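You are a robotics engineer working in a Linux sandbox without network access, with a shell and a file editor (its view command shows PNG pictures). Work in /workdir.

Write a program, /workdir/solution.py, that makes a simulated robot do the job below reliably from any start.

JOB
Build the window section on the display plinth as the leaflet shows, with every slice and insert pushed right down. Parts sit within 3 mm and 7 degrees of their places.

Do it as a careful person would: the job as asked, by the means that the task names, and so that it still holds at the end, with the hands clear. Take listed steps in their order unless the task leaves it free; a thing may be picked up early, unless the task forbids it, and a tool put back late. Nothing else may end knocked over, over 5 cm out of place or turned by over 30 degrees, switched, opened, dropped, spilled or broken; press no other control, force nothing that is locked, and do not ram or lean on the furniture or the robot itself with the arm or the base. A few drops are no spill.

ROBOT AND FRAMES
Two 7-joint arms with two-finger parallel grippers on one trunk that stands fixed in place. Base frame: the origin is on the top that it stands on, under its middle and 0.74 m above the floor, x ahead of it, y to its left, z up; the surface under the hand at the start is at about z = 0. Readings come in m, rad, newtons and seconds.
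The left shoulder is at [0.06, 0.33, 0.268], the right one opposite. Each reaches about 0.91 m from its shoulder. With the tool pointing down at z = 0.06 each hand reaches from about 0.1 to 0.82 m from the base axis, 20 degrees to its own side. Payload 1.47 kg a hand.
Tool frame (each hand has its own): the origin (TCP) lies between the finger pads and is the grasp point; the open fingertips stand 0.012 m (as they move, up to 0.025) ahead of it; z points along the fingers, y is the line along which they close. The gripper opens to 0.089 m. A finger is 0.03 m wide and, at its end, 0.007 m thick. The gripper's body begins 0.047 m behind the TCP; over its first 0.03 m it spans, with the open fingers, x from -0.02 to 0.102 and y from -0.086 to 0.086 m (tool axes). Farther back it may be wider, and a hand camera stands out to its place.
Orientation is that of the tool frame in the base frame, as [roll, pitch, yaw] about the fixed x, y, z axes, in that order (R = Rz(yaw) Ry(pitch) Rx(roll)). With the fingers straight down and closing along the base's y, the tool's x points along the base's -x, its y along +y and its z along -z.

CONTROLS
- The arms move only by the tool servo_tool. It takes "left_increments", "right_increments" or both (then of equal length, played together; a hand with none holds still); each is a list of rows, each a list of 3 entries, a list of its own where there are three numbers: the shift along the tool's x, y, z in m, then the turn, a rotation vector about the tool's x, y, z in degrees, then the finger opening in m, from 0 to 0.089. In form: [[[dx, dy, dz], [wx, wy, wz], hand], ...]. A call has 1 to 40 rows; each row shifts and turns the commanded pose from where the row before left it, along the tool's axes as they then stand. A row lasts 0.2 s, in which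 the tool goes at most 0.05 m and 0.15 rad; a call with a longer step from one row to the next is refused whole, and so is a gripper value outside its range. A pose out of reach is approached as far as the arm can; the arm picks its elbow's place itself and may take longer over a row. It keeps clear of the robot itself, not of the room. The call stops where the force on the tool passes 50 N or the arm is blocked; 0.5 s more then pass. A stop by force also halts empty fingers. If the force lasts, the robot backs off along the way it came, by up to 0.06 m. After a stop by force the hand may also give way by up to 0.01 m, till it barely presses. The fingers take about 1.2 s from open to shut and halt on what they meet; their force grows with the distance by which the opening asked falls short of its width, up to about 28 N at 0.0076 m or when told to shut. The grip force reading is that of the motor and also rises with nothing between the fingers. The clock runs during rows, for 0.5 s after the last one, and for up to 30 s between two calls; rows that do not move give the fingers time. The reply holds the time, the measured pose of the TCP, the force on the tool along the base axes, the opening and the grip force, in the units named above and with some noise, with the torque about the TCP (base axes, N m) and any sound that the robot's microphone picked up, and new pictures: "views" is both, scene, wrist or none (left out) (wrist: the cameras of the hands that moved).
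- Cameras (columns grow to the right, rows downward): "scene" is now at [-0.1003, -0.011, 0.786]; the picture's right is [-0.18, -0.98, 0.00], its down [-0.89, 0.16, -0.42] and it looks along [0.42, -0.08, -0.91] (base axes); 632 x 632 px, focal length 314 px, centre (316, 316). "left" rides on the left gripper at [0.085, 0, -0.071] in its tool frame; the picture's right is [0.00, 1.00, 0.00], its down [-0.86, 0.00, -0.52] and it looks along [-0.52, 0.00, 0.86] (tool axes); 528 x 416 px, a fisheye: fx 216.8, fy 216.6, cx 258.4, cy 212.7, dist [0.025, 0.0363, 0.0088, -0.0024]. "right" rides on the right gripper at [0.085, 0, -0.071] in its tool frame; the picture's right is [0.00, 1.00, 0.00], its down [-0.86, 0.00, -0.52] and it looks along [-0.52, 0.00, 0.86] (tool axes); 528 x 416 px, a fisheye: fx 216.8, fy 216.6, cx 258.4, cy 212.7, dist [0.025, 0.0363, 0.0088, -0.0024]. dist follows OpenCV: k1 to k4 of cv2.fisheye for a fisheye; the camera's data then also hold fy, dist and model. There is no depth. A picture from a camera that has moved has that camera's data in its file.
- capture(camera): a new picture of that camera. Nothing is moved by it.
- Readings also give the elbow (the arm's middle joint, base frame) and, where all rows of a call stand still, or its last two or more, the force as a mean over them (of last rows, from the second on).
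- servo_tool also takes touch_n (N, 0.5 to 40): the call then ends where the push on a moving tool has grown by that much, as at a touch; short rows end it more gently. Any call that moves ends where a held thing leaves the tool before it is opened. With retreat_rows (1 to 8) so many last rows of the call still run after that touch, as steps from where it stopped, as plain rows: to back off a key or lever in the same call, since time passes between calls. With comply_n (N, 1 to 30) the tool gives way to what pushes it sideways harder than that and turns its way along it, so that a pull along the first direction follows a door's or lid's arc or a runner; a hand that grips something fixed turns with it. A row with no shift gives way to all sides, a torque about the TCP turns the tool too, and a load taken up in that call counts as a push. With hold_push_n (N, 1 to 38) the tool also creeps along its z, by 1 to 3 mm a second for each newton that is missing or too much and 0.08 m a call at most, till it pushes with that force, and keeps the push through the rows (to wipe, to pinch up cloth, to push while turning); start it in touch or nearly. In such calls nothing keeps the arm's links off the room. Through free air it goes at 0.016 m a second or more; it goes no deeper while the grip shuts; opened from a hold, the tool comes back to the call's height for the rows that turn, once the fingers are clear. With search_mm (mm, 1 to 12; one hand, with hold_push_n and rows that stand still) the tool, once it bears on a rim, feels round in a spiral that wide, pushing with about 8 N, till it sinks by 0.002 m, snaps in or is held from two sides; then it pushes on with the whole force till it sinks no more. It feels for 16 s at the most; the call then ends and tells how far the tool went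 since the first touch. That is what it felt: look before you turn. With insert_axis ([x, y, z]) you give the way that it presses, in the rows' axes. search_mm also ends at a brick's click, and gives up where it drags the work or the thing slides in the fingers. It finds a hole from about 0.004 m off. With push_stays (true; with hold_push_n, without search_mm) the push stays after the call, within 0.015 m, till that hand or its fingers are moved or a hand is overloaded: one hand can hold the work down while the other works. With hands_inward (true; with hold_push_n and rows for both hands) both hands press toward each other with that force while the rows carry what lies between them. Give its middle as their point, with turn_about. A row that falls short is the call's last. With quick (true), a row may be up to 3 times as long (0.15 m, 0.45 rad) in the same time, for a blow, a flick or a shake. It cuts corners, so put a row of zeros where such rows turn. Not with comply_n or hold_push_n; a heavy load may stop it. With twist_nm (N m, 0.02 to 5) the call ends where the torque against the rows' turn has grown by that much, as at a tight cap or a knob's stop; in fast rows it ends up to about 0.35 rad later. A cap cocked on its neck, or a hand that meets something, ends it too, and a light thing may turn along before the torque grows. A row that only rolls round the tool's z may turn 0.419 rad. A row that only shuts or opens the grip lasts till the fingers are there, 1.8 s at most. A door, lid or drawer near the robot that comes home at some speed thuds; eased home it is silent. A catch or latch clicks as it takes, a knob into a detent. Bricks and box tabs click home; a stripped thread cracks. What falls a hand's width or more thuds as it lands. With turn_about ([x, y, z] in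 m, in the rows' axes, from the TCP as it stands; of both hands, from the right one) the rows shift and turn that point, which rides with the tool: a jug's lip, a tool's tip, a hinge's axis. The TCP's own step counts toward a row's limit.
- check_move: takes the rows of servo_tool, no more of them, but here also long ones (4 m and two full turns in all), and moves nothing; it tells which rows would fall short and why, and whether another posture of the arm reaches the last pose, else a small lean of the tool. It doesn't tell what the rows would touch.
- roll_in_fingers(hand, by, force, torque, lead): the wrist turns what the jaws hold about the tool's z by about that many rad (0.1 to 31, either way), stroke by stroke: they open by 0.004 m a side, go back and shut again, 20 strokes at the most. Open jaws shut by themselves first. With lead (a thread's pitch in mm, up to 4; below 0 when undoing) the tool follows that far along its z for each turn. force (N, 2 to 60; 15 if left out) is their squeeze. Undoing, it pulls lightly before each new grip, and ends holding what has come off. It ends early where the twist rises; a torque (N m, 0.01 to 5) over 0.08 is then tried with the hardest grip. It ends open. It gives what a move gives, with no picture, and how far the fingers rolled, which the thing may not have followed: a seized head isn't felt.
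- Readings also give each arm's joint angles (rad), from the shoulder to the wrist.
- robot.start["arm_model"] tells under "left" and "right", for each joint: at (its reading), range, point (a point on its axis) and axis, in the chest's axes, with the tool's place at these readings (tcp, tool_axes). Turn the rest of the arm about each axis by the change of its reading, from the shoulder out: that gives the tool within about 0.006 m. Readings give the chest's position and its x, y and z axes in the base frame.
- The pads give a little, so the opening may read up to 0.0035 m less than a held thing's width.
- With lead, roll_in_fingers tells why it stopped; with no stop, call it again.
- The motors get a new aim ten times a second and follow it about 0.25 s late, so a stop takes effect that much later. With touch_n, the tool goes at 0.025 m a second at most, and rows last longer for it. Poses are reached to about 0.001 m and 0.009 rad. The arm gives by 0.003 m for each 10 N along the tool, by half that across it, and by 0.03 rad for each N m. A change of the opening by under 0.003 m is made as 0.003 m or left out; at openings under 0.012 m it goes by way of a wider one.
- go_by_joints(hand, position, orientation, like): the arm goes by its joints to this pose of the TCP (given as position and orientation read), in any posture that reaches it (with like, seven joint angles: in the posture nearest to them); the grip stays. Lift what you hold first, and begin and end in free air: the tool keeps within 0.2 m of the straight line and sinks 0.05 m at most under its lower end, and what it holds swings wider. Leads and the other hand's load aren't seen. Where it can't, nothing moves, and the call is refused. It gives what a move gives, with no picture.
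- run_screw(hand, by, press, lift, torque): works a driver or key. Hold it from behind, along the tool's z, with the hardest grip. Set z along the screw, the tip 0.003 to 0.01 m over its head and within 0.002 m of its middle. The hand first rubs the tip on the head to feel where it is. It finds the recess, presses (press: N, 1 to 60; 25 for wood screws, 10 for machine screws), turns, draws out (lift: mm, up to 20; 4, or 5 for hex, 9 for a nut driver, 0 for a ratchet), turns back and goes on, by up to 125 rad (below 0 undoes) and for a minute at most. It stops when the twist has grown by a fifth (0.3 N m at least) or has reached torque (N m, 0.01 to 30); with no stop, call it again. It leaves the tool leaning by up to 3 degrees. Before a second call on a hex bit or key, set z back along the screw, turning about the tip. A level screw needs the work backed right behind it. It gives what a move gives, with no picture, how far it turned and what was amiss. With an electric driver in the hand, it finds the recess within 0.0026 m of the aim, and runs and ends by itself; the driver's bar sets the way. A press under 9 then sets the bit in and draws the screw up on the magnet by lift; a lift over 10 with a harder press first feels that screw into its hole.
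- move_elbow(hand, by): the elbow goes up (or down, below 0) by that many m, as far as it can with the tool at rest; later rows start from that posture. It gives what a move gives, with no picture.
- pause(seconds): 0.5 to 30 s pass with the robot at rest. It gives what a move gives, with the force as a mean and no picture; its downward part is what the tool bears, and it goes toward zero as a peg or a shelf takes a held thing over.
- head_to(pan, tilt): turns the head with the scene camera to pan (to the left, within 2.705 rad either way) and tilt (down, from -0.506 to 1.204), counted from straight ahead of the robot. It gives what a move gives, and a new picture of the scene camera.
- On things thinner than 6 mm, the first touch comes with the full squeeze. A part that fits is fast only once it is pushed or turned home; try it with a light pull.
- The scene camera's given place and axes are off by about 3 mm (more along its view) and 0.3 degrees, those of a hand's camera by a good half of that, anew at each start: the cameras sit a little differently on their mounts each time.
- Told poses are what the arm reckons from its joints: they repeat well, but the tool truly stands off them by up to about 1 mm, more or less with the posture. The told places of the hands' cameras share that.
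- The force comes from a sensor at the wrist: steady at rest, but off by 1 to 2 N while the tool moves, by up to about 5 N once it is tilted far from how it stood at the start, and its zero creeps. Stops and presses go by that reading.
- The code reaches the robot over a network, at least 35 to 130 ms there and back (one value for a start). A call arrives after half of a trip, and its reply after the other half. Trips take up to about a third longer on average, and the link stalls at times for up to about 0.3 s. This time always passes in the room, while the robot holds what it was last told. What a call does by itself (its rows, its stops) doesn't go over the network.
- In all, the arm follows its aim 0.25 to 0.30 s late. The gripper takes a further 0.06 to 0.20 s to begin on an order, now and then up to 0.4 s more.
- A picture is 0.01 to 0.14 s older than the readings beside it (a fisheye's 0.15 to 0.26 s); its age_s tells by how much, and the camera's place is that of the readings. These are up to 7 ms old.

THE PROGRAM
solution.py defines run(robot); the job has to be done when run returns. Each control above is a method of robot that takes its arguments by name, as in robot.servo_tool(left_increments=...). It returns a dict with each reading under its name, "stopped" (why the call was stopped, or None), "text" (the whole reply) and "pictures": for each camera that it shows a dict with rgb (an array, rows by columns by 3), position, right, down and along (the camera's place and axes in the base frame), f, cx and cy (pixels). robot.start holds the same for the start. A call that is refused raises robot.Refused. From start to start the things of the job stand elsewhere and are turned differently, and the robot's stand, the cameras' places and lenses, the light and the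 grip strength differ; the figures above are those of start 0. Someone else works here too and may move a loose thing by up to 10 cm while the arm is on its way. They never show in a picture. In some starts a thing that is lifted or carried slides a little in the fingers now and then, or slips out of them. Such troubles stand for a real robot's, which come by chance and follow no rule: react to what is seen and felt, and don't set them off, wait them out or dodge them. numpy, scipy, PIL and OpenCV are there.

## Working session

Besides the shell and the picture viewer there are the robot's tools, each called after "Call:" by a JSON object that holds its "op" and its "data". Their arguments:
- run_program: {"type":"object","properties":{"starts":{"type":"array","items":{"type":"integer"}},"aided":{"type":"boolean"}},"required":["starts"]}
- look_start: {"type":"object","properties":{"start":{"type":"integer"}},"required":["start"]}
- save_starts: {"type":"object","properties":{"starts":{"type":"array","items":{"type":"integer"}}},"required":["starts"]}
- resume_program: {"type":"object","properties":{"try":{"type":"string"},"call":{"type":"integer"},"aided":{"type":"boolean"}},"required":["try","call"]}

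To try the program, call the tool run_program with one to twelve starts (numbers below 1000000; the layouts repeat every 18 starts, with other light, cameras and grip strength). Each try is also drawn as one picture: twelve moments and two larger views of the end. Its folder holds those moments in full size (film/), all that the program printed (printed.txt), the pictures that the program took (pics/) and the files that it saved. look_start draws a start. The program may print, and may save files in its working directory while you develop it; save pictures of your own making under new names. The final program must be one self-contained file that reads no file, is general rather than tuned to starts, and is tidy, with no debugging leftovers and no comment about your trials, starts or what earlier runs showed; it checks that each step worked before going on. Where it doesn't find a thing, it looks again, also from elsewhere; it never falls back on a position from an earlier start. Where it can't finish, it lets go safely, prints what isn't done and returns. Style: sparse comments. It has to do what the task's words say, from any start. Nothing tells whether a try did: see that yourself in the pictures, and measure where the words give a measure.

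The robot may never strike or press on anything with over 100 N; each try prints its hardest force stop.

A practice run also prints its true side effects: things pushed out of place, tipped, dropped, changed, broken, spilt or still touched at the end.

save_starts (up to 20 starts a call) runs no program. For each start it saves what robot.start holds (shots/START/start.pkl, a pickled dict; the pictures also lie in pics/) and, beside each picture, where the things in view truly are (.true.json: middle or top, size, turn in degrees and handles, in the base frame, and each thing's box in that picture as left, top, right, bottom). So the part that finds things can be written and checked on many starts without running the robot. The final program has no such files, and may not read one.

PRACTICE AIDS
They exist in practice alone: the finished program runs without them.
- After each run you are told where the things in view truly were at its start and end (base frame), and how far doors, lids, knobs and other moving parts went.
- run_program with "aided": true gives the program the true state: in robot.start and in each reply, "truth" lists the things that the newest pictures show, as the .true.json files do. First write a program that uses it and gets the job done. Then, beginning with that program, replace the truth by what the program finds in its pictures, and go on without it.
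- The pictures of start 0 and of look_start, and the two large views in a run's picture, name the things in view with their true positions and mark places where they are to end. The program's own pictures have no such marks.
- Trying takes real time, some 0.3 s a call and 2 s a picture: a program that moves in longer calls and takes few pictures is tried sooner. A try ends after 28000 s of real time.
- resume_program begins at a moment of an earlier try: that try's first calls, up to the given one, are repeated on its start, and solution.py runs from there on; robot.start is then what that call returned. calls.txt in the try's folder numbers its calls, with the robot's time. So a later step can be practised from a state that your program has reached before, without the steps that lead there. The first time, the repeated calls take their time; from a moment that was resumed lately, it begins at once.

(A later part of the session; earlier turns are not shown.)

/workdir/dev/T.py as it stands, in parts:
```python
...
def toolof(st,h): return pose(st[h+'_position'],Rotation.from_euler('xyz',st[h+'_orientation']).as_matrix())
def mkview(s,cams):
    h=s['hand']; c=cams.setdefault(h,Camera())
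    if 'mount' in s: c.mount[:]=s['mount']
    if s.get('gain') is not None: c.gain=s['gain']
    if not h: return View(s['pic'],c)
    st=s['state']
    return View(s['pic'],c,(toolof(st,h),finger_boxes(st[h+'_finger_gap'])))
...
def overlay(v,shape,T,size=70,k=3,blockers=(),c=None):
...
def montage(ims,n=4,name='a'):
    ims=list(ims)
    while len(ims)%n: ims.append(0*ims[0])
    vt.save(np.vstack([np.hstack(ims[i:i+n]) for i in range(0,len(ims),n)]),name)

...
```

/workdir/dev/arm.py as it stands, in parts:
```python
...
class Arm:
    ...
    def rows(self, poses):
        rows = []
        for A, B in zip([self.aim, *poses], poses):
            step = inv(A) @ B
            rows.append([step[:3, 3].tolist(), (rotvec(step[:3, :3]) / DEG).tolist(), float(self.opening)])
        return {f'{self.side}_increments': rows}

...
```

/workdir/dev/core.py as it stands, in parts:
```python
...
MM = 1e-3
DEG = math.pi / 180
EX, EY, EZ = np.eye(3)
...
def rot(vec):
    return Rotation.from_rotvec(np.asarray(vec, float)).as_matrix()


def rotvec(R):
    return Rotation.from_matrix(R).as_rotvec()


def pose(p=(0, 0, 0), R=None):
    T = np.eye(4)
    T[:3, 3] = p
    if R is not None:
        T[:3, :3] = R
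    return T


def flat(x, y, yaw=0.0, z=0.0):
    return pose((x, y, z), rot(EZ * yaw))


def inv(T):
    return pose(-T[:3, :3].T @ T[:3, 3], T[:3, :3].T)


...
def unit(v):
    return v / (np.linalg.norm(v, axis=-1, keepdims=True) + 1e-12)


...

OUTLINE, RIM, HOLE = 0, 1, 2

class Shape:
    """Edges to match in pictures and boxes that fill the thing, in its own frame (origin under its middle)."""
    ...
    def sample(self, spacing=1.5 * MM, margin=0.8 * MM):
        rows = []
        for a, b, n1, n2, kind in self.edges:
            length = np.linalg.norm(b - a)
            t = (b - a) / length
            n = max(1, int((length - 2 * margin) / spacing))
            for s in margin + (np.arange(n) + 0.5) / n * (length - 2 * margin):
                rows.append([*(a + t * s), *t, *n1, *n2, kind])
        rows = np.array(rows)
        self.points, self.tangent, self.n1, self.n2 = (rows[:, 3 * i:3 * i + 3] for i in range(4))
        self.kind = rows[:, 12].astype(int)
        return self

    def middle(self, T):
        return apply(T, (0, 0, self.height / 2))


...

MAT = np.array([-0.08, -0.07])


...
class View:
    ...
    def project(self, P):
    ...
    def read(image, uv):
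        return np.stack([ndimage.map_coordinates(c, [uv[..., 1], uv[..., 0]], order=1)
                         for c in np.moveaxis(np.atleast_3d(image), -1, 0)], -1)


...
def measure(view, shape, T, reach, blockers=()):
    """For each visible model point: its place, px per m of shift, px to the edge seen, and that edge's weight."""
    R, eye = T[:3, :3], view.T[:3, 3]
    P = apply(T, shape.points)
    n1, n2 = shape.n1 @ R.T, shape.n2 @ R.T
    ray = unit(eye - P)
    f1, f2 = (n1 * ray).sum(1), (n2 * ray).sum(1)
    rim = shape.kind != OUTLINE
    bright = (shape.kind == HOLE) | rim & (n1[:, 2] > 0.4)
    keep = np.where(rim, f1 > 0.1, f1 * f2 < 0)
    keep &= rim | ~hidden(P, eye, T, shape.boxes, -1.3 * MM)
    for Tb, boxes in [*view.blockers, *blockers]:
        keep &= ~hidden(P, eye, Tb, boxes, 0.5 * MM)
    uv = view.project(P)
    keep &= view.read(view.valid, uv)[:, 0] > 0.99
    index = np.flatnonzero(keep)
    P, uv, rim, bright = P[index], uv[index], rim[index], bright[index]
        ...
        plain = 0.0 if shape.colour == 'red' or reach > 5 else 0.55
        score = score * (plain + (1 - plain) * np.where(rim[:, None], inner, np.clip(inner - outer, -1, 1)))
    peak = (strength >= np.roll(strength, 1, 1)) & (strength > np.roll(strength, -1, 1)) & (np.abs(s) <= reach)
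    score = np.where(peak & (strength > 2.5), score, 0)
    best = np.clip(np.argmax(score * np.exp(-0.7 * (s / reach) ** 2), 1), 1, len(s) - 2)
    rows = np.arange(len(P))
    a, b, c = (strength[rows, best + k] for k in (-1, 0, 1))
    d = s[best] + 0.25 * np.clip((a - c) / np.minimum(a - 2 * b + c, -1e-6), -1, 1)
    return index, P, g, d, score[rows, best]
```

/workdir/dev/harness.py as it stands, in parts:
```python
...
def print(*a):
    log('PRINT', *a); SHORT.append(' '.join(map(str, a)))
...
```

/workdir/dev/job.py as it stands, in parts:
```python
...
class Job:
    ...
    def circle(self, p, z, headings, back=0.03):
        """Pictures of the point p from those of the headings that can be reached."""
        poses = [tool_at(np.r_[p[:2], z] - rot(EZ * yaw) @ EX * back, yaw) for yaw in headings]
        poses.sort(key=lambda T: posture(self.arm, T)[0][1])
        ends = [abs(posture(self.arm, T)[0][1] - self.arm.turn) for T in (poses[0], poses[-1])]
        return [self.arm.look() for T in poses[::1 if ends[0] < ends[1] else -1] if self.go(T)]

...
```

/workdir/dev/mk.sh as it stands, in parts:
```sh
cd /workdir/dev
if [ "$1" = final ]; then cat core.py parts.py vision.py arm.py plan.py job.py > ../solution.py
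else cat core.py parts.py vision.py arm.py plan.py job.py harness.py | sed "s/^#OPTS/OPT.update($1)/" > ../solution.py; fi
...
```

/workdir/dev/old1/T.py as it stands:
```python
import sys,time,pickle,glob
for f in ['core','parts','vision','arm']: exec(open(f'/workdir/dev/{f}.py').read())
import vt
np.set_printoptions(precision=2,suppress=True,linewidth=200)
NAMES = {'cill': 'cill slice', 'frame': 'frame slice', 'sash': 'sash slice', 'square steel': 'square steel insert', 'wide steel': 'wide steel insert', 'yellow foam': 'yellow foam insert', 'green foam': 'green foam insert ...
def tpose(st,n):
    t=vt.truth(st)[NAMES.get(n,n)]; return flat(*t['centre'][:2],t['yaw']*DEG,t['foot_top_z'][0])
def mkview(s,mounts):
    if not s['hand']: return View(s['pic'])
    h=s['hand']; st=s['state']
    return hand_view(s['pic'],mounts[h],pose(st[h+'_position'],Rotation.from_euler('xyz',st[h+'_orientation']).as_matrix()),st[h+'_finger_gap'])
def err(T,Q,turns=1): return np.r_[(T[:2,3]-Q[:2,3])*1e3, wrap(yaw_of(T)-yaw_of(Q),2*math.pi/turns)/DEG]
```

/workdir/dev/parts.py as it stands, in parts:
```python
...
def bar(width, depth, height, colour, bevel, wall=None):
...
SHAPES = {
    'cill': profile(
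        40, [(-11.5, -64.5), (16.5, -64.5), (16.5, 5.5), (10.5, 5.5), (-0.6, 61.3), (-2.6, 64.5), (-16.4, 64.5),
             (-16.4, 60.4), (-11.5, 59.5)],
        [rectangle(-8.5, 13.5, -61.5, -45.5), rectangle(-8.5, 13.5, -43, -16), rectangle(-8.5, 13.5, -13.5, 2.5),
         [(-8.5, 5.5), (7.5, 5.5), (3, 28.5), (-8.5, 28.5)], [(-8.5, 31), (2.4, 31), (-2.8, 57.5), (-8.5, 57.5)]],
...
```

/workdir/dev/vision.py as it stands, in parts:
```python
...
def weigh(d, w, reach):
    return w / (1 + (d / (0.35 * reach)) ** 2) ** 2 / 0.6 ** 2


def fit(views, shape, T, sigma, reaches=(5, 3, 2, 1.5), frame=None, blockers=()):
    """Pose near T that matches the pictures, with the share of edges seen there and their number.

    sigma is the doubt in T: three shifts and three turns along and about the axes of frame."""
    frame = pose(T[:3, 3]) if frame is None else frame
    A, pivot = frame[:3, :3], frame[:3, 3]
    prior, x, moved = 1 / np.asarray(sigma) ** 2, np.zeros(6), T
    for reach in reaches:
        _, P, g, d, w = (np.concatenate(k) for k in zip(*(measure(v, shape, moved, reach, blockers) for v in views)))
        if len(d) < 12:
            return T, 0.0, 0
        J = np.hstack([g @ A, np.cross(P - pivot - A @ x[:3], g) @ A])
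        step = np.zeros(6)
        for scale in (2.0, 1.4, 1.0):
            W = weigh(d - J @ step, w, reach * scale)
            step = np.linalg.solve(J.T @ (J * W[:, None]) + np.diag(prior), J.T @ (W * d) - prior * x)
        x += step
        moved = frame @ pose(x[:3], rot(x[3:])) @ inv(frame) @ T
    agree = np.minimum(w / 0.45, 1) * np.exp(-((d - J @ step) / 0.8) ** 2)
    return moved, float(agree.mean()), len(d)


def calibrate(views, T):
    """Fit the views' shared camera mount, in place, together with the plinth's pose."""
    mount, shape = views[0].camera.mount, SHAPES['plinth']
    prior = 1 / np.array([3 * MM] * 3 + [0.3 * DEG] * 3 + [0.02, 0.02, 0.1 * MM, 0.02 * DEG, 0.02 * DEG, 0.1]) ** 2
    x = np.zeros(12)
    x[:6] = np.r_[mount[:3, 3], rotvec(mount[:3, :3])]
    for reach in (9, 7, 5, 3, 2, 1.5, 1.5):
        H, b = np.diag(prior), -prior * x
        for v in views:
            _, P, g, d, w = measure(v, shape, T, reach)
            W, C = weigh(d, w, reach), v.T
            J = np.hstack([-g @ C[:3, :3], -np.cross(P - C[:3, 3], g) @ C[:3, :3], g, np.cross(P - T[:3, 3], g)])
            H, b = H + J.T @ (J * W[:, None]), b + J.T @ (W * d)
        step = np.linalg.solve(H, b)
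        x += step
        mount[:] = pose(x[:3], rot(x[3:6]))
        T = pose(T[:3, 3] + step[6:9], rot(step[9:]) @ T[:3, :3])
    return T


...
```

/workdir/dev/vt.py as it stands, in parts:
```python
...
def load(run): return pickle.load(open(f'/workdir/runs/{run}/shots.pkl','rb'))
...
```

```bash
cd /workdir/dev; python3 - <<'E'
def sub(f,a,b):
    s=open(f).read(); assert s.count(a)==1,(f,a,s.count(a)); open(f,'w').write(s.replace(a,b))
sub('core.py','''        for a, b, n1, n2, kind in self.edges:
''','''        for edge, (a, b, n1, n2, kind) in enumerate(self.edges):
''')
sub('core.py',"*n1, *n2, kind])","*n1, *n2, kind, edge])")
sub('core.py',"self.kind = rows[:, 12].astype(int)","self.kind, self.edge = rows[:, 12:].T.astype(int)")
sub('core.py','''    """For each visible model point: its place, px per m of shift, px to the edge seen, and that edge's weight."""''',
'''    """For each visible model point: its say, its place, px per m of shift, px to the edge seen, how clear that is.

    The points of one edge err together, so each has the less say the more of them there are."""''')
sub('core.py','''    return index, P, g, d, score[rows, best]''','''    edge = shape.edge[index]
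    return 1 / (1 + SHARED * np.bincount(edge)[edge]), P, g, d, score[rows, best]''')
sub('core.py','MAT = np.array([-0.08, -0.07])','MAT = np.array([-0.08, -0.07])\nSHARED = 0.1')
sub('vision.py',"_, P, g, d, w = (np.concatenate(k)","say, P, g, d, w = (np.concatenate(k)")
sub('vision.py',"W = weigh(d - J @ step, w, reach * scale)","W = say * weigh(d - J @ step, w, reach * scale)")
sub('vision.py',"return moved, float(agree.mean()), len(d)","return moved, float(np.average(agree, weights=say)), len(d)")
sub('vision.py','''            _, P, g, d, w = measure(v, shape, T, reach)
            W, C = weigh(d, w, reach), v.T''','''            say, P, g, d, w = measure(v, shape, T, reach)
            W, C = say * weigh(d, w, reach), v.T''')
E
cat > t15.py <<'E'
exec(open('T.py').read())
D=pickle.load(open('/workdir/v/hand.pkl','rb'))
IN_HAND = [1 * MM, 0.3 * MM, 3 * MM, 0.3 * DEG, 3 * DEG, 0.3 * DEG]
def old(view,name,tool,held,gap,blockers):
    shape=SHAPES[name]
    if 'foam' in name: shape = bar(2 * shape.boxes[0][1, 0] / MM, gap / MM + 0.6, shape.height / MM, shape.colour, 1.0)
    best=0.45; out=held; q=0
    for down, tilt in [(0, 0), (4, 0), (8, 0), (3, -4), (3, 4)]:
        guess = tool @ pose(EZ * down * MM, rot(EY * tilt * DEG)) @ held
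        T, share, _ = fit([view], shape, guess, IN_HAND, (5, 3, 2, 1.5), tool, blockers)
        if share > best: best, out, q = share + 0.05, inv(tool) @ T, share
    return out,q
def evaluate(fn,names,slides=((0,0),(4,0),(2,6),(5,-4)),verbose=False):
    for name in names:
        E=[];Qs=[]; t0=time.time()
        for d in D:
            if d['name']!=name or d['t']['tilt']>1: continue
            v=mkview(d,{}); h=d['hand']; tool=toolof(d['state'],h); t=d['t']; sh=SHAPES[name]
            Q=flat(*t['centre'][:2],t['yaw']*DEG,t['centre'][2]-sh.height/2); H=inv(tool)@Q
            Q0=Q
            if name not in ('cill','frame','sash','bead','glazing'): H[1,3]=0
            if d['state'][h+'_finger_gap']>0.075: continue
            blockers=[(T,SHAPES[n].boxes) for n,T in d['where'].items() if n!=name and n in SHAPES and np.linalg.norm(T[:3,3]-Q[:3,3])<0.25]
            e=[]
            for dz,th in slides:
                prior=inv(pose(EZ*dz*MM,rot(EY*th*DEG)))@H
                out,q=fn(v,name,tool,prior,d['state'][h+'_finger_gap'],blockers)
                e.append(np.r_[(out[:3,3]-H[:3,3])/MM,rotvec(out[:3,:3]@H[:3,:3].T)[1]/DEG,q])
            E.append(e)
            if verbose: print('   ',d['run'],d['tag'],t['tilt'],*[np.round(x,1) for x in e])
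        E=np.array(E)
        print(f'{name:13s} n={len(E)} rms foot x',np.sqrt((E[...,0]**2).mean(0)),'z',np.sqrt((E[...,2]**2).mean(0)),'max x',np.abs(E[...,0]).max(0),'z',np.abs(E[...,2]).max(0),'y %.2f'%np.sqrt((E[...,1]**2).mean()),'q %.2f min %.2f'%(E[...,4].mean(),E[...,4].min()),'%.2fs'%((time.time()-t0)/E[...,0].size))
if __name__=='__main__':
  for SHARED in (0,0.1,0.25):
    print(SHARED); evaluate(old,['square steel','wide steel','yellow foam','green foam','bridge','bead','glazing'])
E
python3 t15.py
```

```text
0
square steel  n=17 rms foot x [0.55 0.56 2.02 1.52] z [0.47 1.08 0.74 1.34] max x [1.02 1.   8.   5.13] z [1.4  4.   2.38 5.21] y 0.33 q 0.68 min 0.00 0.06s
wide steel    n=17 rms foot x [0.78 0.78 0.77 0.77] z [0.71 0.69 0.69 0.7 ] max x [1.33 1.34 1.32 1.33] z [1.79 1.77 1.76 1.77] y 0.56 q 0.70 min 0.61 0.07s
yellow foam   n=15 rms foot x [3.17 4.39 5.64 3.25] z [5.2  1.78 2.15 2.72] max x [6.4  9.02 9.55 6.71] z [10.3   3.37  4.36  6.32] y 0.42 q 0.65 min 0.00 0.05s
green foam    n=11 rms foot x [6.   5.48 8.08 3.09] z [1.75 2.76 2.88 1.77] max x [10.63 10.22 11.96  6.7 ] z [2.91 4.57 4.12 4.67] y 0.84 q 0.69 min 0.53 0.05s
bridge        n=6 rms foot x [0.63 2.35 4.72 2.72] z [0.51 4.5  3.22 5.22] max x [1.03 2.83 7.22 4.25] z [1.11 6.15 5.1  6.82] y 0.52 q 0.87 min 0.83 0.05s
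bead          n=5 rms foot x [0.97 1.11 7.28 4.53] z [0.27 2.55 1.35 3.55] max x [ 1.61  1.84 10.48  6.75] z [0.52 4.   2.04 5.62] y 0.31 q 0.31 min 0.00 0.03s
glazing       n=11 rms foot x [0.51 0.84 1.17 0.76] z [0.52 0.4  0.53 0.58] max x [0.97 1.43 3.62 1.61] z [0.96 0.68 0.95 1.09] y 0.71 q 0.53 min 0.46 0.08s
0.1
square steel  n=17 rms foot x [0.49 0.5  2.   1.52] z [0.46 1.07 0.71 1.32] max x [0.92 0.92 8.   5.13] z [1.09 4.   2.38 5.21] y 0.30 q 0.65 min 0.00 0.06s
wide steel    n=17 rms foot x [0.77 0.77 0.77 0.93] z [0.59 0.56 0.54 0.56] max x [1.39 1.39 1.39 2.3 ] z [1.51 1.42 1.37 1.43] y 0.59 q 0.64 min 0.55 0.07s
yellow foam   n=15 rms foot x [2.41 3.08 5.18 2.49] z [4.45 2.13 1.85 2.01] max x [ 5.34  7.14 11.36  6.34] z [10.17  4.    3.72  5.42] y 0.36 q 0.56 min 0.00 0.05s
green foam    n=11 rms foot x [1.74 2.02 7.5  3.39] z [3.75 2.55 1.99 2.81] max x [ 3.29  5.45 10.07  5.67] z [8.32 5.75 2.93 5.41] y 0.45 q 0.51 min 0.00 0.05s
bridge        n=6 rms foot x [0.68 1.59 0.65 1.23] z [0.45 3.23 0.47 2.52] max x [1.2  3.01 1.07 2.39] z [0.92 5.8  0.99 6.06] y 0.50 q 0.84 min 0.79 0.05s
bead          n=5 rms foot x [0.89 1.06 7.16 4.75] z [0.22 2.55 1.33 3.55] max x [ 1.72  2.13 10.48  6.75] z [0.47 4.   2.04 5.62] y 0.29 q 0.31 min 0.00 0.03s
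glazing       n=11 rms foot x [0.4  0.5  4.16 2.22] z [0.35 1.76 1.32 2.27] max x [0.76 1.25 8.03 5.09] z [0.86 4.   2.87 5.49] y 0.60 q 0.42 min 0.00 0.08s
0.25
square steel  n=17 rms foot x [0.48 0.51 2.   1.58] z [0.49 1.09 0.74 1.33] max x [0.94 0.94 8.   5.13] z [1.34 4.   2.38 5.21] y 0.23 q 0.63 min 0.00 0.06s
wide steel    n=17 rms foot x [0.7  0.76 0.75 2.13] z [0.53 0.48 0.48 1.41] max x [1.35 1.35 1.34 5.83] z [1.31 1.16 1.19 5.17] y 0.44 q 0.59 min 0.00 0.07s
yellow foam   n=15 rms foot x [2.3  1.3  5.01 2.48] z [4.28 1.64 2.56 2.01] max x [5.38 4.49 8.03 6.33] z [10.11  4.    6.79  5.42] y 0.25 q 0.52 min 0.00 0.05s
green foam    n=11 rms foot x [0.98 1.54 6.76 3.39] z [3.25 2.82 1.75 2.33] max x [2.15 4.51 9.57 5.7 ] z [6.92 4.62 3.01 5.22] y 0.26 q 0.50 min 0.00 0.06s
bridge        n=6 rms foot x [0.69 1.56 0.65 2.03] z [0.44 3.15 0.46 3.65] max x [1.22 3.   1.06 4.06] z [0.89 5.8  0.98 6.77] y 0.42 q 0.80 min 0.72 0.05s
bead          n=5 rms foot x [0.72 0.89 8.6  5.75] z [0.24 3.12 1.63 4.36] max x [ 1.61  1.98 10.48  6.75] z [0.5  4.   2.04 5.66] y 0.03 q 0.21 min 0.00 0.03s
glazing       n=11 rms foot x [0.38 0.36 5.87 3.45] z [0.35 2.73 1.94 3.47] max x [0.79 0.68 8.03 5.11] z [0.96 4.   2.87 5.49] y 0.31 q 0.28 min 0.00 0.08s
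```

```bash
cd /workdir/dev; cat > t16.py <<'E'
__name__='x'; exec(open('t15.py').read())
ims=[]
for name,ks in [('yellow foam',(0,3)),('green foam',(1,4)),('bridge',(0,1)),('bead',(0,1))]:
    ds=[d for d in D if d['name']==name and d['t']['tilt']<=1]
    for k in ks:
        d=ds[k]; v=mkview(d,{}); h=d['hand']; tool=toolof(d['state'],h); t=d['t']; sh=SHAPES[name]; gap=d['state'][h+'_finger_gap']
        Q=flat(*t['centre'][:2],t['yaw']*DEG,t['centre'][2]-sh.height/2)
        if 'foam' in name: sh = bar(2 * sh.boxes[0][1, 0] / MM, gap / MM + 0.6, sh.height / MM, sh.colour, 1.0)
        im=overlay(v,sh,Q,size=75,k=5,c=np.array([258,240]))[:,180:570]
        ims.append(im); print(name,d['run'],d['tag'],gap,(inv(tool)@Q)[:3,3]/MM)
montage(ims,4)
E
python3 t16.py
```

```text
yellow foam 023_start3 lift yellow foam 0.0075 [ 3.54  0.96 75.3 ]
yellow foam 025_start3 lift yellow foam 0.0075 [ 0.03 -0.04 75.1 ]
green foam 024_start3 lift green foam 0.0073 [-0.91 -0.1  84.7 ]
green foam 025_start3 hover green foam 0.0073 [-0.33 -0.24 84.3 ]
bridge 026_start5 lift bridge 0.0048 [ -0.37   0.68 102.5 ]
bridge 026_start5 hover bridge 0.0048 [ -0.4    0.27 102.6 ]
bead 024_start3 lift bead 0.0203 [-14.89  -0.65  95.27]
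bead 024_start3 hover bead 0.0203 [-14.48  -0.71  95.82]
```

View /workdir/v/a.png

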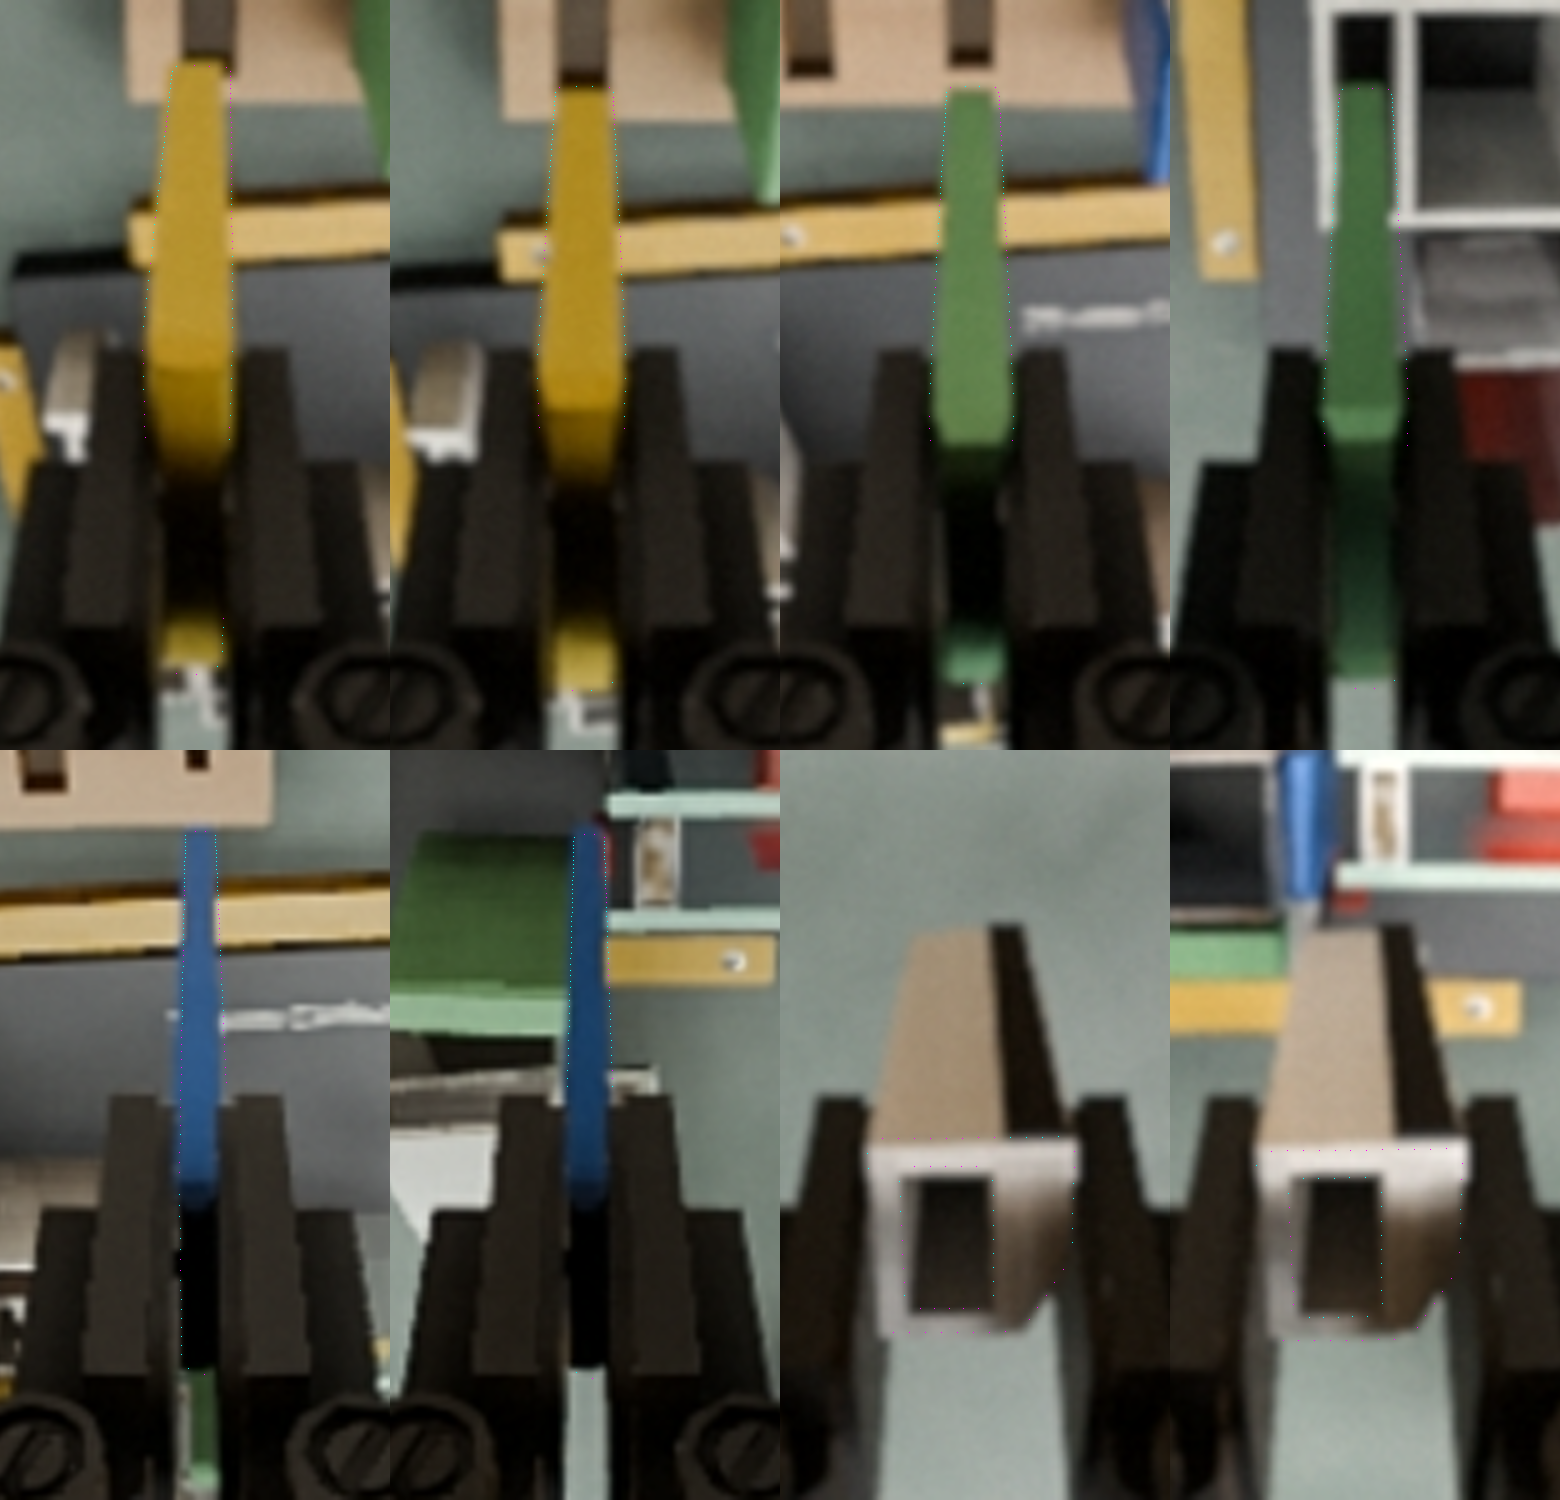

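```bash
cd /workdir/dev; python3 - <<'E'
def sub(f,a,b):
    s=open(f).read(); assert s.count(a)==1,(f,a,s.count(a)); open(f,'w').write(s.replace(a,b))
sub('vision.py',"float(np.average(agree, weights=say))","float(agree.mean())")
sub('core.py',"OUTLINE, RIM, HOLE = 0, 1, 2","OUTLINE, RIM, HOLE, CREASE = range(4)")
sub('core.py',"bright = (shape.kind == HOLE) | rim & (n1[:, 2] > 0.4)","bright = (shape.kind == HOLE) | (shape.kind == RIM) & (n1[:, 2] > 0.4)")
sub('core.py','''    def middle(self, T):''','''    def edgewise(self, axis):
        """What a thin part shows between the fingers: the middles of its edges that run along the axis."""
        shape = Shape(self.height / MM, self.colour)
        for a, b, n1, n2, _ in self.edges:
            if abs(unit(b - a) @ axis) > 0.9:
                ends = (a + b) / 2 - MM * axis, (a + b) / 2 + MM * axis
                shape.edges.append((*ends, n1, n2, OUTLINE))
                if a[2] == self.height:
                    shape.edges.append((*ends, n1, n2, CREASE))
        return shape.sample(0.2 * MM, 0)

    def middle(self, T):''')
E
cat > t17.py <<'E'
__name__='x'; exec(open('t15.py').read())
STARTS=[(0,0)]+[(d,t) for d in (2,5,8) for t in (-6,-3,0,3,6)]
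def new(view,name,tool,held,gap,blockers):
    shape=SHAPES[name]
    if gap<0.013: shape=shape.edgewise(held[1,:3]); 
    best=0.3; out=held; q=0
    for down, tilt in STARTS:
        guess = tool @ pose(EZ * down * MM, rot(EY * tilt * DEG)) @ held
        T, share, n = fit([view], shape, guess, SIG, REACH, tool, blockers)
        score=share+(BONUS if down==0 else 0)
        if score > best: best, out, q = score, inv(tool) @ T, share
    return out,q
SIG=[0.5*MM,0.3*MM,2*MM,0.3*DEG,2*DEG,0.3*DEG]; REACH=(3,2,1.5); BONUS=0.06
if len(sys.argv)==1:
    evaluate(new,['square steel','wide steel','yellow foam','green foam','bridge','bead','glazing'])
else: evaluate(new,sys.argv[1:],verbose=True)
E
python3 t17.py
```

```text
square steel  n=17 rms foot x [0.6  0.63 0.55 0.62] z [0.52 0.5  0.53 0.56] max x [1.55 1.71 1.27 1.54] z [1.6  1.21 1.57 1.57] y 0.31 q 0.68 min 0.41 0.15s
wide steel    n=17 rms foot x [0.69 0.73 0.69 0.89] z [0.55 0.57 0.55 0.64] max x [1.25 1.3  1.25 2.34] z [1.23 1.53 1.32 1.6 ] y 0.58 q 0.65 min 0.55 0.16s
yellow foam   n=15 rms foot x [0.94 1.3  1.3  1.31] z [0.6  0.68 0.63 0.68] max x [1.71 3.5  3.49 3.5 ] z [1.29 1.71 1.29 1.69] y 0.00 q 0.94 min 0.74 0.07s
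green foam    n=11 rms foot x [0.92 2.24 0.91 3.49] z [0.7  0.96 0.72 1.44] max x [1.71 4.24 1.71 9.9 ] z [1.1  1.79 1.1  3.68] y 0.00 q 0.87 min 0.69 0.07s
bridge        n=6 rms foot x [0.67 0.68 0.66 0.68] z [0.53 0.49 0.48 0.44] max x [1.17 1.16 1.14 1.18] z [1.03 0.88 0.94 0.9 ] y 0.00 q 0.81 min 0.69 0.06s
bead          n=5 rms foot x [ 0.64  5.18 10.63  2.67] z [0.45 1.54 1.53 1.  ] max x [ 1.13 10.41 20.65  4.52] z [0.63 3.36 3.2  2.15] y 0.25 q 0.43 min 0.25 0.08s
glazing       n=11 rms foot x [0.5  0.78 1.75 0.6 ] z [0.58 1.62 0.77 0.54] max x [0.89 1.4  5.09 1.17] z [1.04 4.74 1.62 1.06] y 0.64 q 0.47 min 0.28 0.18s
```

```bash
cd /workdir/dev; python3 t17.py "yellow foam" "green foam" bead glazing | cut -c1-200
```

```text
    023_start3 lift yellow foam 1 [ 0.9 -0.   0.   0.5  0.9] [ 0.9 -0.  -0.1  0.4  0.9] [ 0.8 -0.  -0.   0.4  0.9] [ 0.9  0.  -0.1  0.4  0.9]
    024_start3 lift yellow foam 0 [ 0.9 -0.   0.1  0.9  1. ] [ 0.9 -0.   0.1  0.9  1. ] [ 0.9 -0.   0.1  0.9  1. ] [ 0.9 -0.   0.2  0.9  1. ]
    024_start3 hover yellow foam 0 [ 0.7 -0.   0.3  0.7  0.8] [ 3.5  0.  -0.5  2.4  0.8] [ 3.5  0.  -0.6  2.2  0.9] [ 3.5  0.  -0.4  2.4  0.8]
    025_start3 lift yellow foam 0 [ 0.5 -0.  -1.3  0.5  0.7] [ 0.5 -0.  -1.7  0.3  0.9] [ 0.5 -0.  -1.3  0.5  0.7] [ 0.6  0.  -1.7  0.4  0.9]
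    025_start3 hover yellow foam 0 [ 1.7 -0.   1.2  1.3  0.9] [ 1.7 -0.   1.2  1.3  0.9] [ 1.7 -0.   1.2  1.3  0.9] [ 1.7 -0.   1.2  1.3  0.9]
    026_start5 lift yellow foam 0 [1.3 0.  0.9 0.7 1. ] [1.3 0.  0.8 0.6 1. ] [1.3 0.  0.9 0.7 1. ] [1.3 0.  0.9 0.6 1. ]
    026_start5 hover yellow foam 0 [ 1.1  0.  -0.3  0.5  0.9] [ 1.1  0.  -0.4  0.4  0.9] [ 1.3  0.  -0.4  0.5  0.9] [ 1.2  0.  -0.4  0.4  0.9]
    026_start6 lift yellow foam 0 [ 1.   0.  -0.6  0.7  0.9] [ 1.   0.  -0.6  0.7  0.9] [ 1.   0.  -0.6  0.7  0.9] [ 1.   0.  -0.7  0.7  0.9]
    026_start6 hover yellow foam 0 [ 0.4 -0.   0.4  0.4  1. ] [0.3 0.  0.5 0.5 1. ] [ 0.4 -0.   0.4  0.4  1. ] [ 0.4 -0.   0.4  0.4  1. ]
    026_start7 lift yellow foam 0 [ 0.6 -0.  -0.3  0.4  1. ] [ 0.6 -0.  -0.4  0.4  1. ] [ 0.6 -0.  -0.3  0.4  1. ] [ 0.5 -0.  -0.3  0.4  1. ]
    026_start7 hover yellow foam 0 [ 1.5 -0.  -0.   0.8  0.9] [ 1.5 -0.  -0.2  0.6  1. ] [ 1.5 -0.  -0.2  0.7  0.9] [ 1.5 -0.  -0.2  0.7  0.9]
    030_start2 transfer/track yellow foam 0 [ 0.6  0.  -0.5  0.4  0.9] [ 0.6  0.  -0.4  0.4  1. ] [ 0.6  0.  -0.6  0.3  0.9] [ 0.6  0.  -0.4  0.4  1. ]
    030_start2 transfer/lower/sight/track yellow foam 0 [ 0.9 -0.   0.6  0.6  0.9] [ 0.9 -0.   0.5  0.5  0.9] [ 0.9 -0.   0.6  0.6  0.9] [0.9 0.  0.7 0.6 0.9]
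    030_start8 transfer/track yellow foam 1 [ 0.7 -0.  -0.2  0.3  1. ] [ 0.8 -0.  -0.3  0.2  1. ] [ 0.7 -0.  -0.3  0.2  1. ] [ 0.8 -0.  -0.3  0.2  1. ]
    030_start8 transfer/lower/sight/track yellow foam 1 [-0.1  0.  -0.1 -0.2  1. ] [-0.1  0.  -0.2 -0.3  1. ] [-0.1  0.  -0.1 -0.3  1. ] [-0.   0.  -0.2 -0.3  1. ]
yellow foam   n=15 rms foot x [0.94 1.3  1.3  1.31] z [0.6  0.68 0.63 0.68] max x [1.71 3.5  3.49 3.5 ] z [1.29 1.71 1.29 1.69] y 0.00 q 0.94 min 0.74 0.07s
    023_start3 lift green foam 1 [-0.5  0.  -0.4 -0.1  0.8] [-0.5  0.  -0.3 -0.   0.8] [-0.3  0.  -0.4  0.   0.7] [ 9.9 -0.  -3.7  7.3  0.8]
    024_start3 lift green foam 0 [ 0.2  0.  -0.3  0.4  0.8] [ 4.2  0.  -0.8  2.8  0.8] [ 0.3  0.  -0.6  0.4  0.7] [ 0.3  0.  -0.5  0.4  0.8]
    024_start3 hover green foam 0 [ 1.7 -0.   0.1  1.2  0.9] [ 1.7 -0.   0.3  1.3  0.9] [ 1.7 -0.   0.1  1.2  0.9] [ 1.7 -0.   0.2  1.2  0.9]
    025_start3 lift green foam 0 [-0.1 -0.  -1.   0.1  0.7] [ 3.3 -0.  -0.8  2.3  0.8] [-0.1 -0.  -1.   0.1  0.7] [ 3.3 -0.  -0.8  2.2  0.8]
    025_start3 hover green foam 0 [ 1.2 -0.   0.6  0.9  0.9] [ 1.1 -0.   0.8  1.   0.9] [ 1.2 -0.   0.6  0.9  0.9] [ 1.2 -0.   0.8  1.   0.9]
    026_start5 lift green foam 0 [ 1.  -0.   0.6  0.5  1. ] [ 1.  -0.   0.5  0.4  1. ] [ 0.9 -0.   0.5  0.4  1. ] [ 1.  -0.   0.5  0.4  1. ]
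    026_start5 hover green foam 0 [ 1.1 -0.   1.1  0.7  0.9] [ 1.1 -0.   1.1  0.7  0.9] [ 1.1 -0.   1.1  0.7  0.9] [ 1.2 -0.   1.   0.6  0.9]
    026_start6 lift green foam 0 [-0.3  0.  -0.8  0.1  0.7] [ 3.6 -0.  -1.8  2.2  0.9] [-0.3  0.  -0.8  0.1  0.7] [ 3.5 -0.  -1.7  2.2  0.9]
    026_start6 hover green foam 0 [ 1.2 -0.   0.4  0.8  1. ] [ 1.2 -0.   0.4  0.8  1. ] [ 1.2 -0.   0.4  0.8  1. ] [ 1.2 -0.   0.4  0.8  1. ]
    026_start7 lift green foam 0 [-0.7  0.  -1.1 -0.1  0.9] [ 2.3 -0.  -1.8  1.4  1. ] [-0.7  0.  -1.1 -0.1  0.9] [ 2.2 -0.  -1.7  1.4  1. ]
    026_start7 hover green foam 0 [ 0.6 -0.   0.3  0.3  0.9] [ 0.6 -0.   0.2  0.2  0.9] [ 0.6 -0.   0.2  0.2  0.9] [ 0.6 -0.   0.2  0.2  0.9]
green foam    n=11 rms foot x [0.92 2.24 0.91 3.49] z [0.7  0.96 0.72 1.44] max x [1.71 4.24 1.71 9.9 ] z [1.1  1.79 1.1  3.68] y 0.00 q 0.87 min 0.69 0.07s
    024_start3 lift bead 0 [ 1.1 -0.1 -0.6  0.7  0.6] [ 1.  -0.1 -0.6  0.7  0.6] [ 1.1 -0.1 -0.6  0.7  0.6] [ 2.1 -0.1 -0.4  1.4  0.6]
    024_start3 hover bead 1 [-0.4  0.1  0.3 -0.3  0.5] [-3.9  0.1 -0.3 -2.4  0.5] [-4.7  0.1 -0.1 -2.8  0.5] [-2.4  0.1 -0.1 -1.6  0.5]
    026_start5 lift bead 0 [-0.8 -0.2  0.1 -0.5  0.3] [-3.2 -0.2  0.3 -1.9  0.3] [-20.7  -0.2  -1.  -11.9   0.4] [-2.  -0.2  0.1 -1.2  0.3]
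    026_start6 lift bead 0 [ 0.  -0.5 -0.4  0.1  0.4] [-0.1 -0.5 -0.3 -0.   0.4] [ 0.  -0.5 -0.4  0.1  0.4] [-0.9 -0.5 -0.4 -0.6  0.4]
    026_start6 hover bead 1 [ 0.3 -0.1  0.6  0.1  0.2] [-10.4  -0.   -3.4  -6.2   0.4] [-10.8  -0.   -3.2  -6.3   0.4] [ 4.5 -0.2 -2.2  2.9  0.4]
bead          n=5 rms foot x [ 0.64  5.18 10.63  2.67] z [0.45 1.54 1.53 1.  ] max x [ 1.13 10.41 20.65  4.52] z [0.63 3.36 3.2  2.15] y 0.25 q 0.43 min 0.25 0.09s
    023_start3 lift glazing 0 [-0.1 -0.8  0.6 -0.4  0.4] [ 1.  -0.8 -1.6  0.9  0.4] [-0.1 -0.8  0.5 -0.4  0.4] [ 0.7 -0.8 -0.4  0.9  0.4]
    023_start3 hover glazing 1 [ 0.9 -0.5  0.4  0.6  0.4] [ 0.9 -0.5  0.8  0.9  0.4] [ 0.9 -0.5  0.4  0.6  0.4] [ 0.9 -0.5  0.6  0.8  0.4]
    024_start3 lift glazing 0 [ 0.3 -0.9  0.2 -0.1  0.4] [ 0.4 -0.9 -0.  -0.1  0.4] [ 0.3 -0.9  0.2 -0.1  0.4] [ 0.3 -0.9  0.3 -0.1  0.4]
    024_start3 hover glazing 0 [ 0.  -0.3  0.4  0.   0.5] [ 0.  -0.2  0.2  0.   0.5] [ 0.  -0.3  0.4  0.   0.5] [-0.  -0.3  0.4  0.1  0.5]
    025_start3 lift glazing 0 [ 0.  -1.   0.3 -0.2  0.5] [ 0.  -1.   0.2 -0.3  0.5] [ 0.  -1.   0.2 -0.2  0.5] [ 0.  -1.   0.2 -0.2  0.5]
    026_start5 lift glazing 0 [0.6 0.5 0.6 0.1 0.5] [-1.4  0.5  0.2 -1.2  0.6] [-1.1  0.5  0.5 -0.9  0.6] [ 1.2  0.6 -0.3  1.2  0.6]
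    026_start5 hover glazing 0 [-0.2  0.1  0.1 -0.3  0.5] [ 0.1  0.1 -0.4  0.2  0.5] [-5.1  0.4 -1.6 -3.9  0.5] [-0.2  0.1  0.2 -0.3  0.5]
    026_start6 lift glazing 0 [-0.8 -0.1 -1.  -0.2  0.4] [-0.5 -0.2 -1.6  0.   0.4] [-1.9 -0.2  1.3 -1.2  0.4] [-0.6 -0.1 -1.1  0.3  0.5]
    026_start6 hover glazing 0 [ 0.2 -0.4  0.8 -0.1  0.6] [-1.4 -0.3  0.5 -1.2  0.6] [-1.3 -0.3  0.7 -1.1  0.6] [-0.1 -0.4  0.5 -0.4  0.6]
    026_start7 lift glazing 1 [-0.7 -0.7 -0.8 -0.4  0.3] [-0.5 -0.6 -4.7 -0.3  0.3] [-0.7 -0.7 -0.8 -0.4  0.3] [-0.6 -0.7 -0.8 -0.3  0.3]
    026_start7 hover glazing 0 [ 0.6  1.  -0.3  0.4  0.6] [ 0.6  1.  -0.5  0.4  0.6] [ 0.6  1.  -0.3  0.4  0.6] [ 0.6  1.  -0.4  0.5  0.6]
glazing       n=11 rms foot x [0.5  0.78 1.75 0.6 ] z [0.58 1.62 0.77 0.54] max x [0.89 1.4  5.09 1.17] z [1.04 4.74 1.62 1.06] y 0.64 q 0.47 min 0.28 0.20s
```

```bash
cd /workdir/dev; cat > t16.py <<'E'
__name__='x'; exec(open('t15.py').read())
def over2(v,shape,T,c,w,h,k,blockers=()):
    say,P,g,d,ww=measure(v,shape,T,2,blockers)
    x,y=c
    im=cv2.resize(np.clip(v.rgb[y-h:y+h,x-w:x+w]*1.3,0,255).astype(np.uint8),None,fx=k,fy=k,interpolation=cv2.INTER_CUBIC)
    for p,dd,w_ in zip(v.project(P),d,ww):
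        q=((p-[x-w,y-h]+0.5)*k-0.5).round().astype(int)
        cv2.circle(im,tuple(map(int,q)),1,(0,255,255) if abs(dd)<0.8 and w_>0.25 else (255,0,255),-1)
    return im
ims=[]
for name,ks in [('bead',(0,2,3,4)),('glazing',(0,6,8,9))]:
    ds=[d for d in D if d['name']==name and d['t']['tilt']<=1]
    for k in ks:
        d=ds[k]; v=mkview(d,{}); h=d['hand']; tool=toolof(d['state'],h); t=d['t']; sh=SHAPES[name]; gap=d['state'][h+'_finger_gap']
        Q=flat(*t['centre'][:2],t['yaw']*DEG,t['centre'][2]-sh.height/2)
        Q=fit([v],sh,Q,[0.5*MM,0.5*MM,1*MM,1e-3,1e-3,1e-3],(3,2,1.5),tool)[0]
        ims.append(over2(v,sh,Q,(258,240),48,92,4)); print(name,d['run'],d['tag'],gap,(inv(tool)@Q)[:3,3]/MM)
montage(ims,4)
E
python3 t16.py
```

```text
bead 024_start3 lift bead 0.0203 [-15.09  -0.71  94.63]
bead 026_start5 lift bead 0.0204 [  4.97   0.46 101.96]
bead 026_start6 lift bead 0.0199 [ 5.97 -0.48 98.82]
bead 026_start6 hover bead 0.0199 [  5.79  -0.77 100.04]
glazing 023_start3 lift glazing 0.0281 [-3.42 -0.1  78.38]
glazing 026_start5 hover glazing 0.028 [-3.05 -0.74 77.34]
glazing 026_start6 hover glazing 0.0281 [-1.4  -1.19 79.17]
glazing 026_start7 lift glazing 0.028 [ 4.22 -0.74 76.75]
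```

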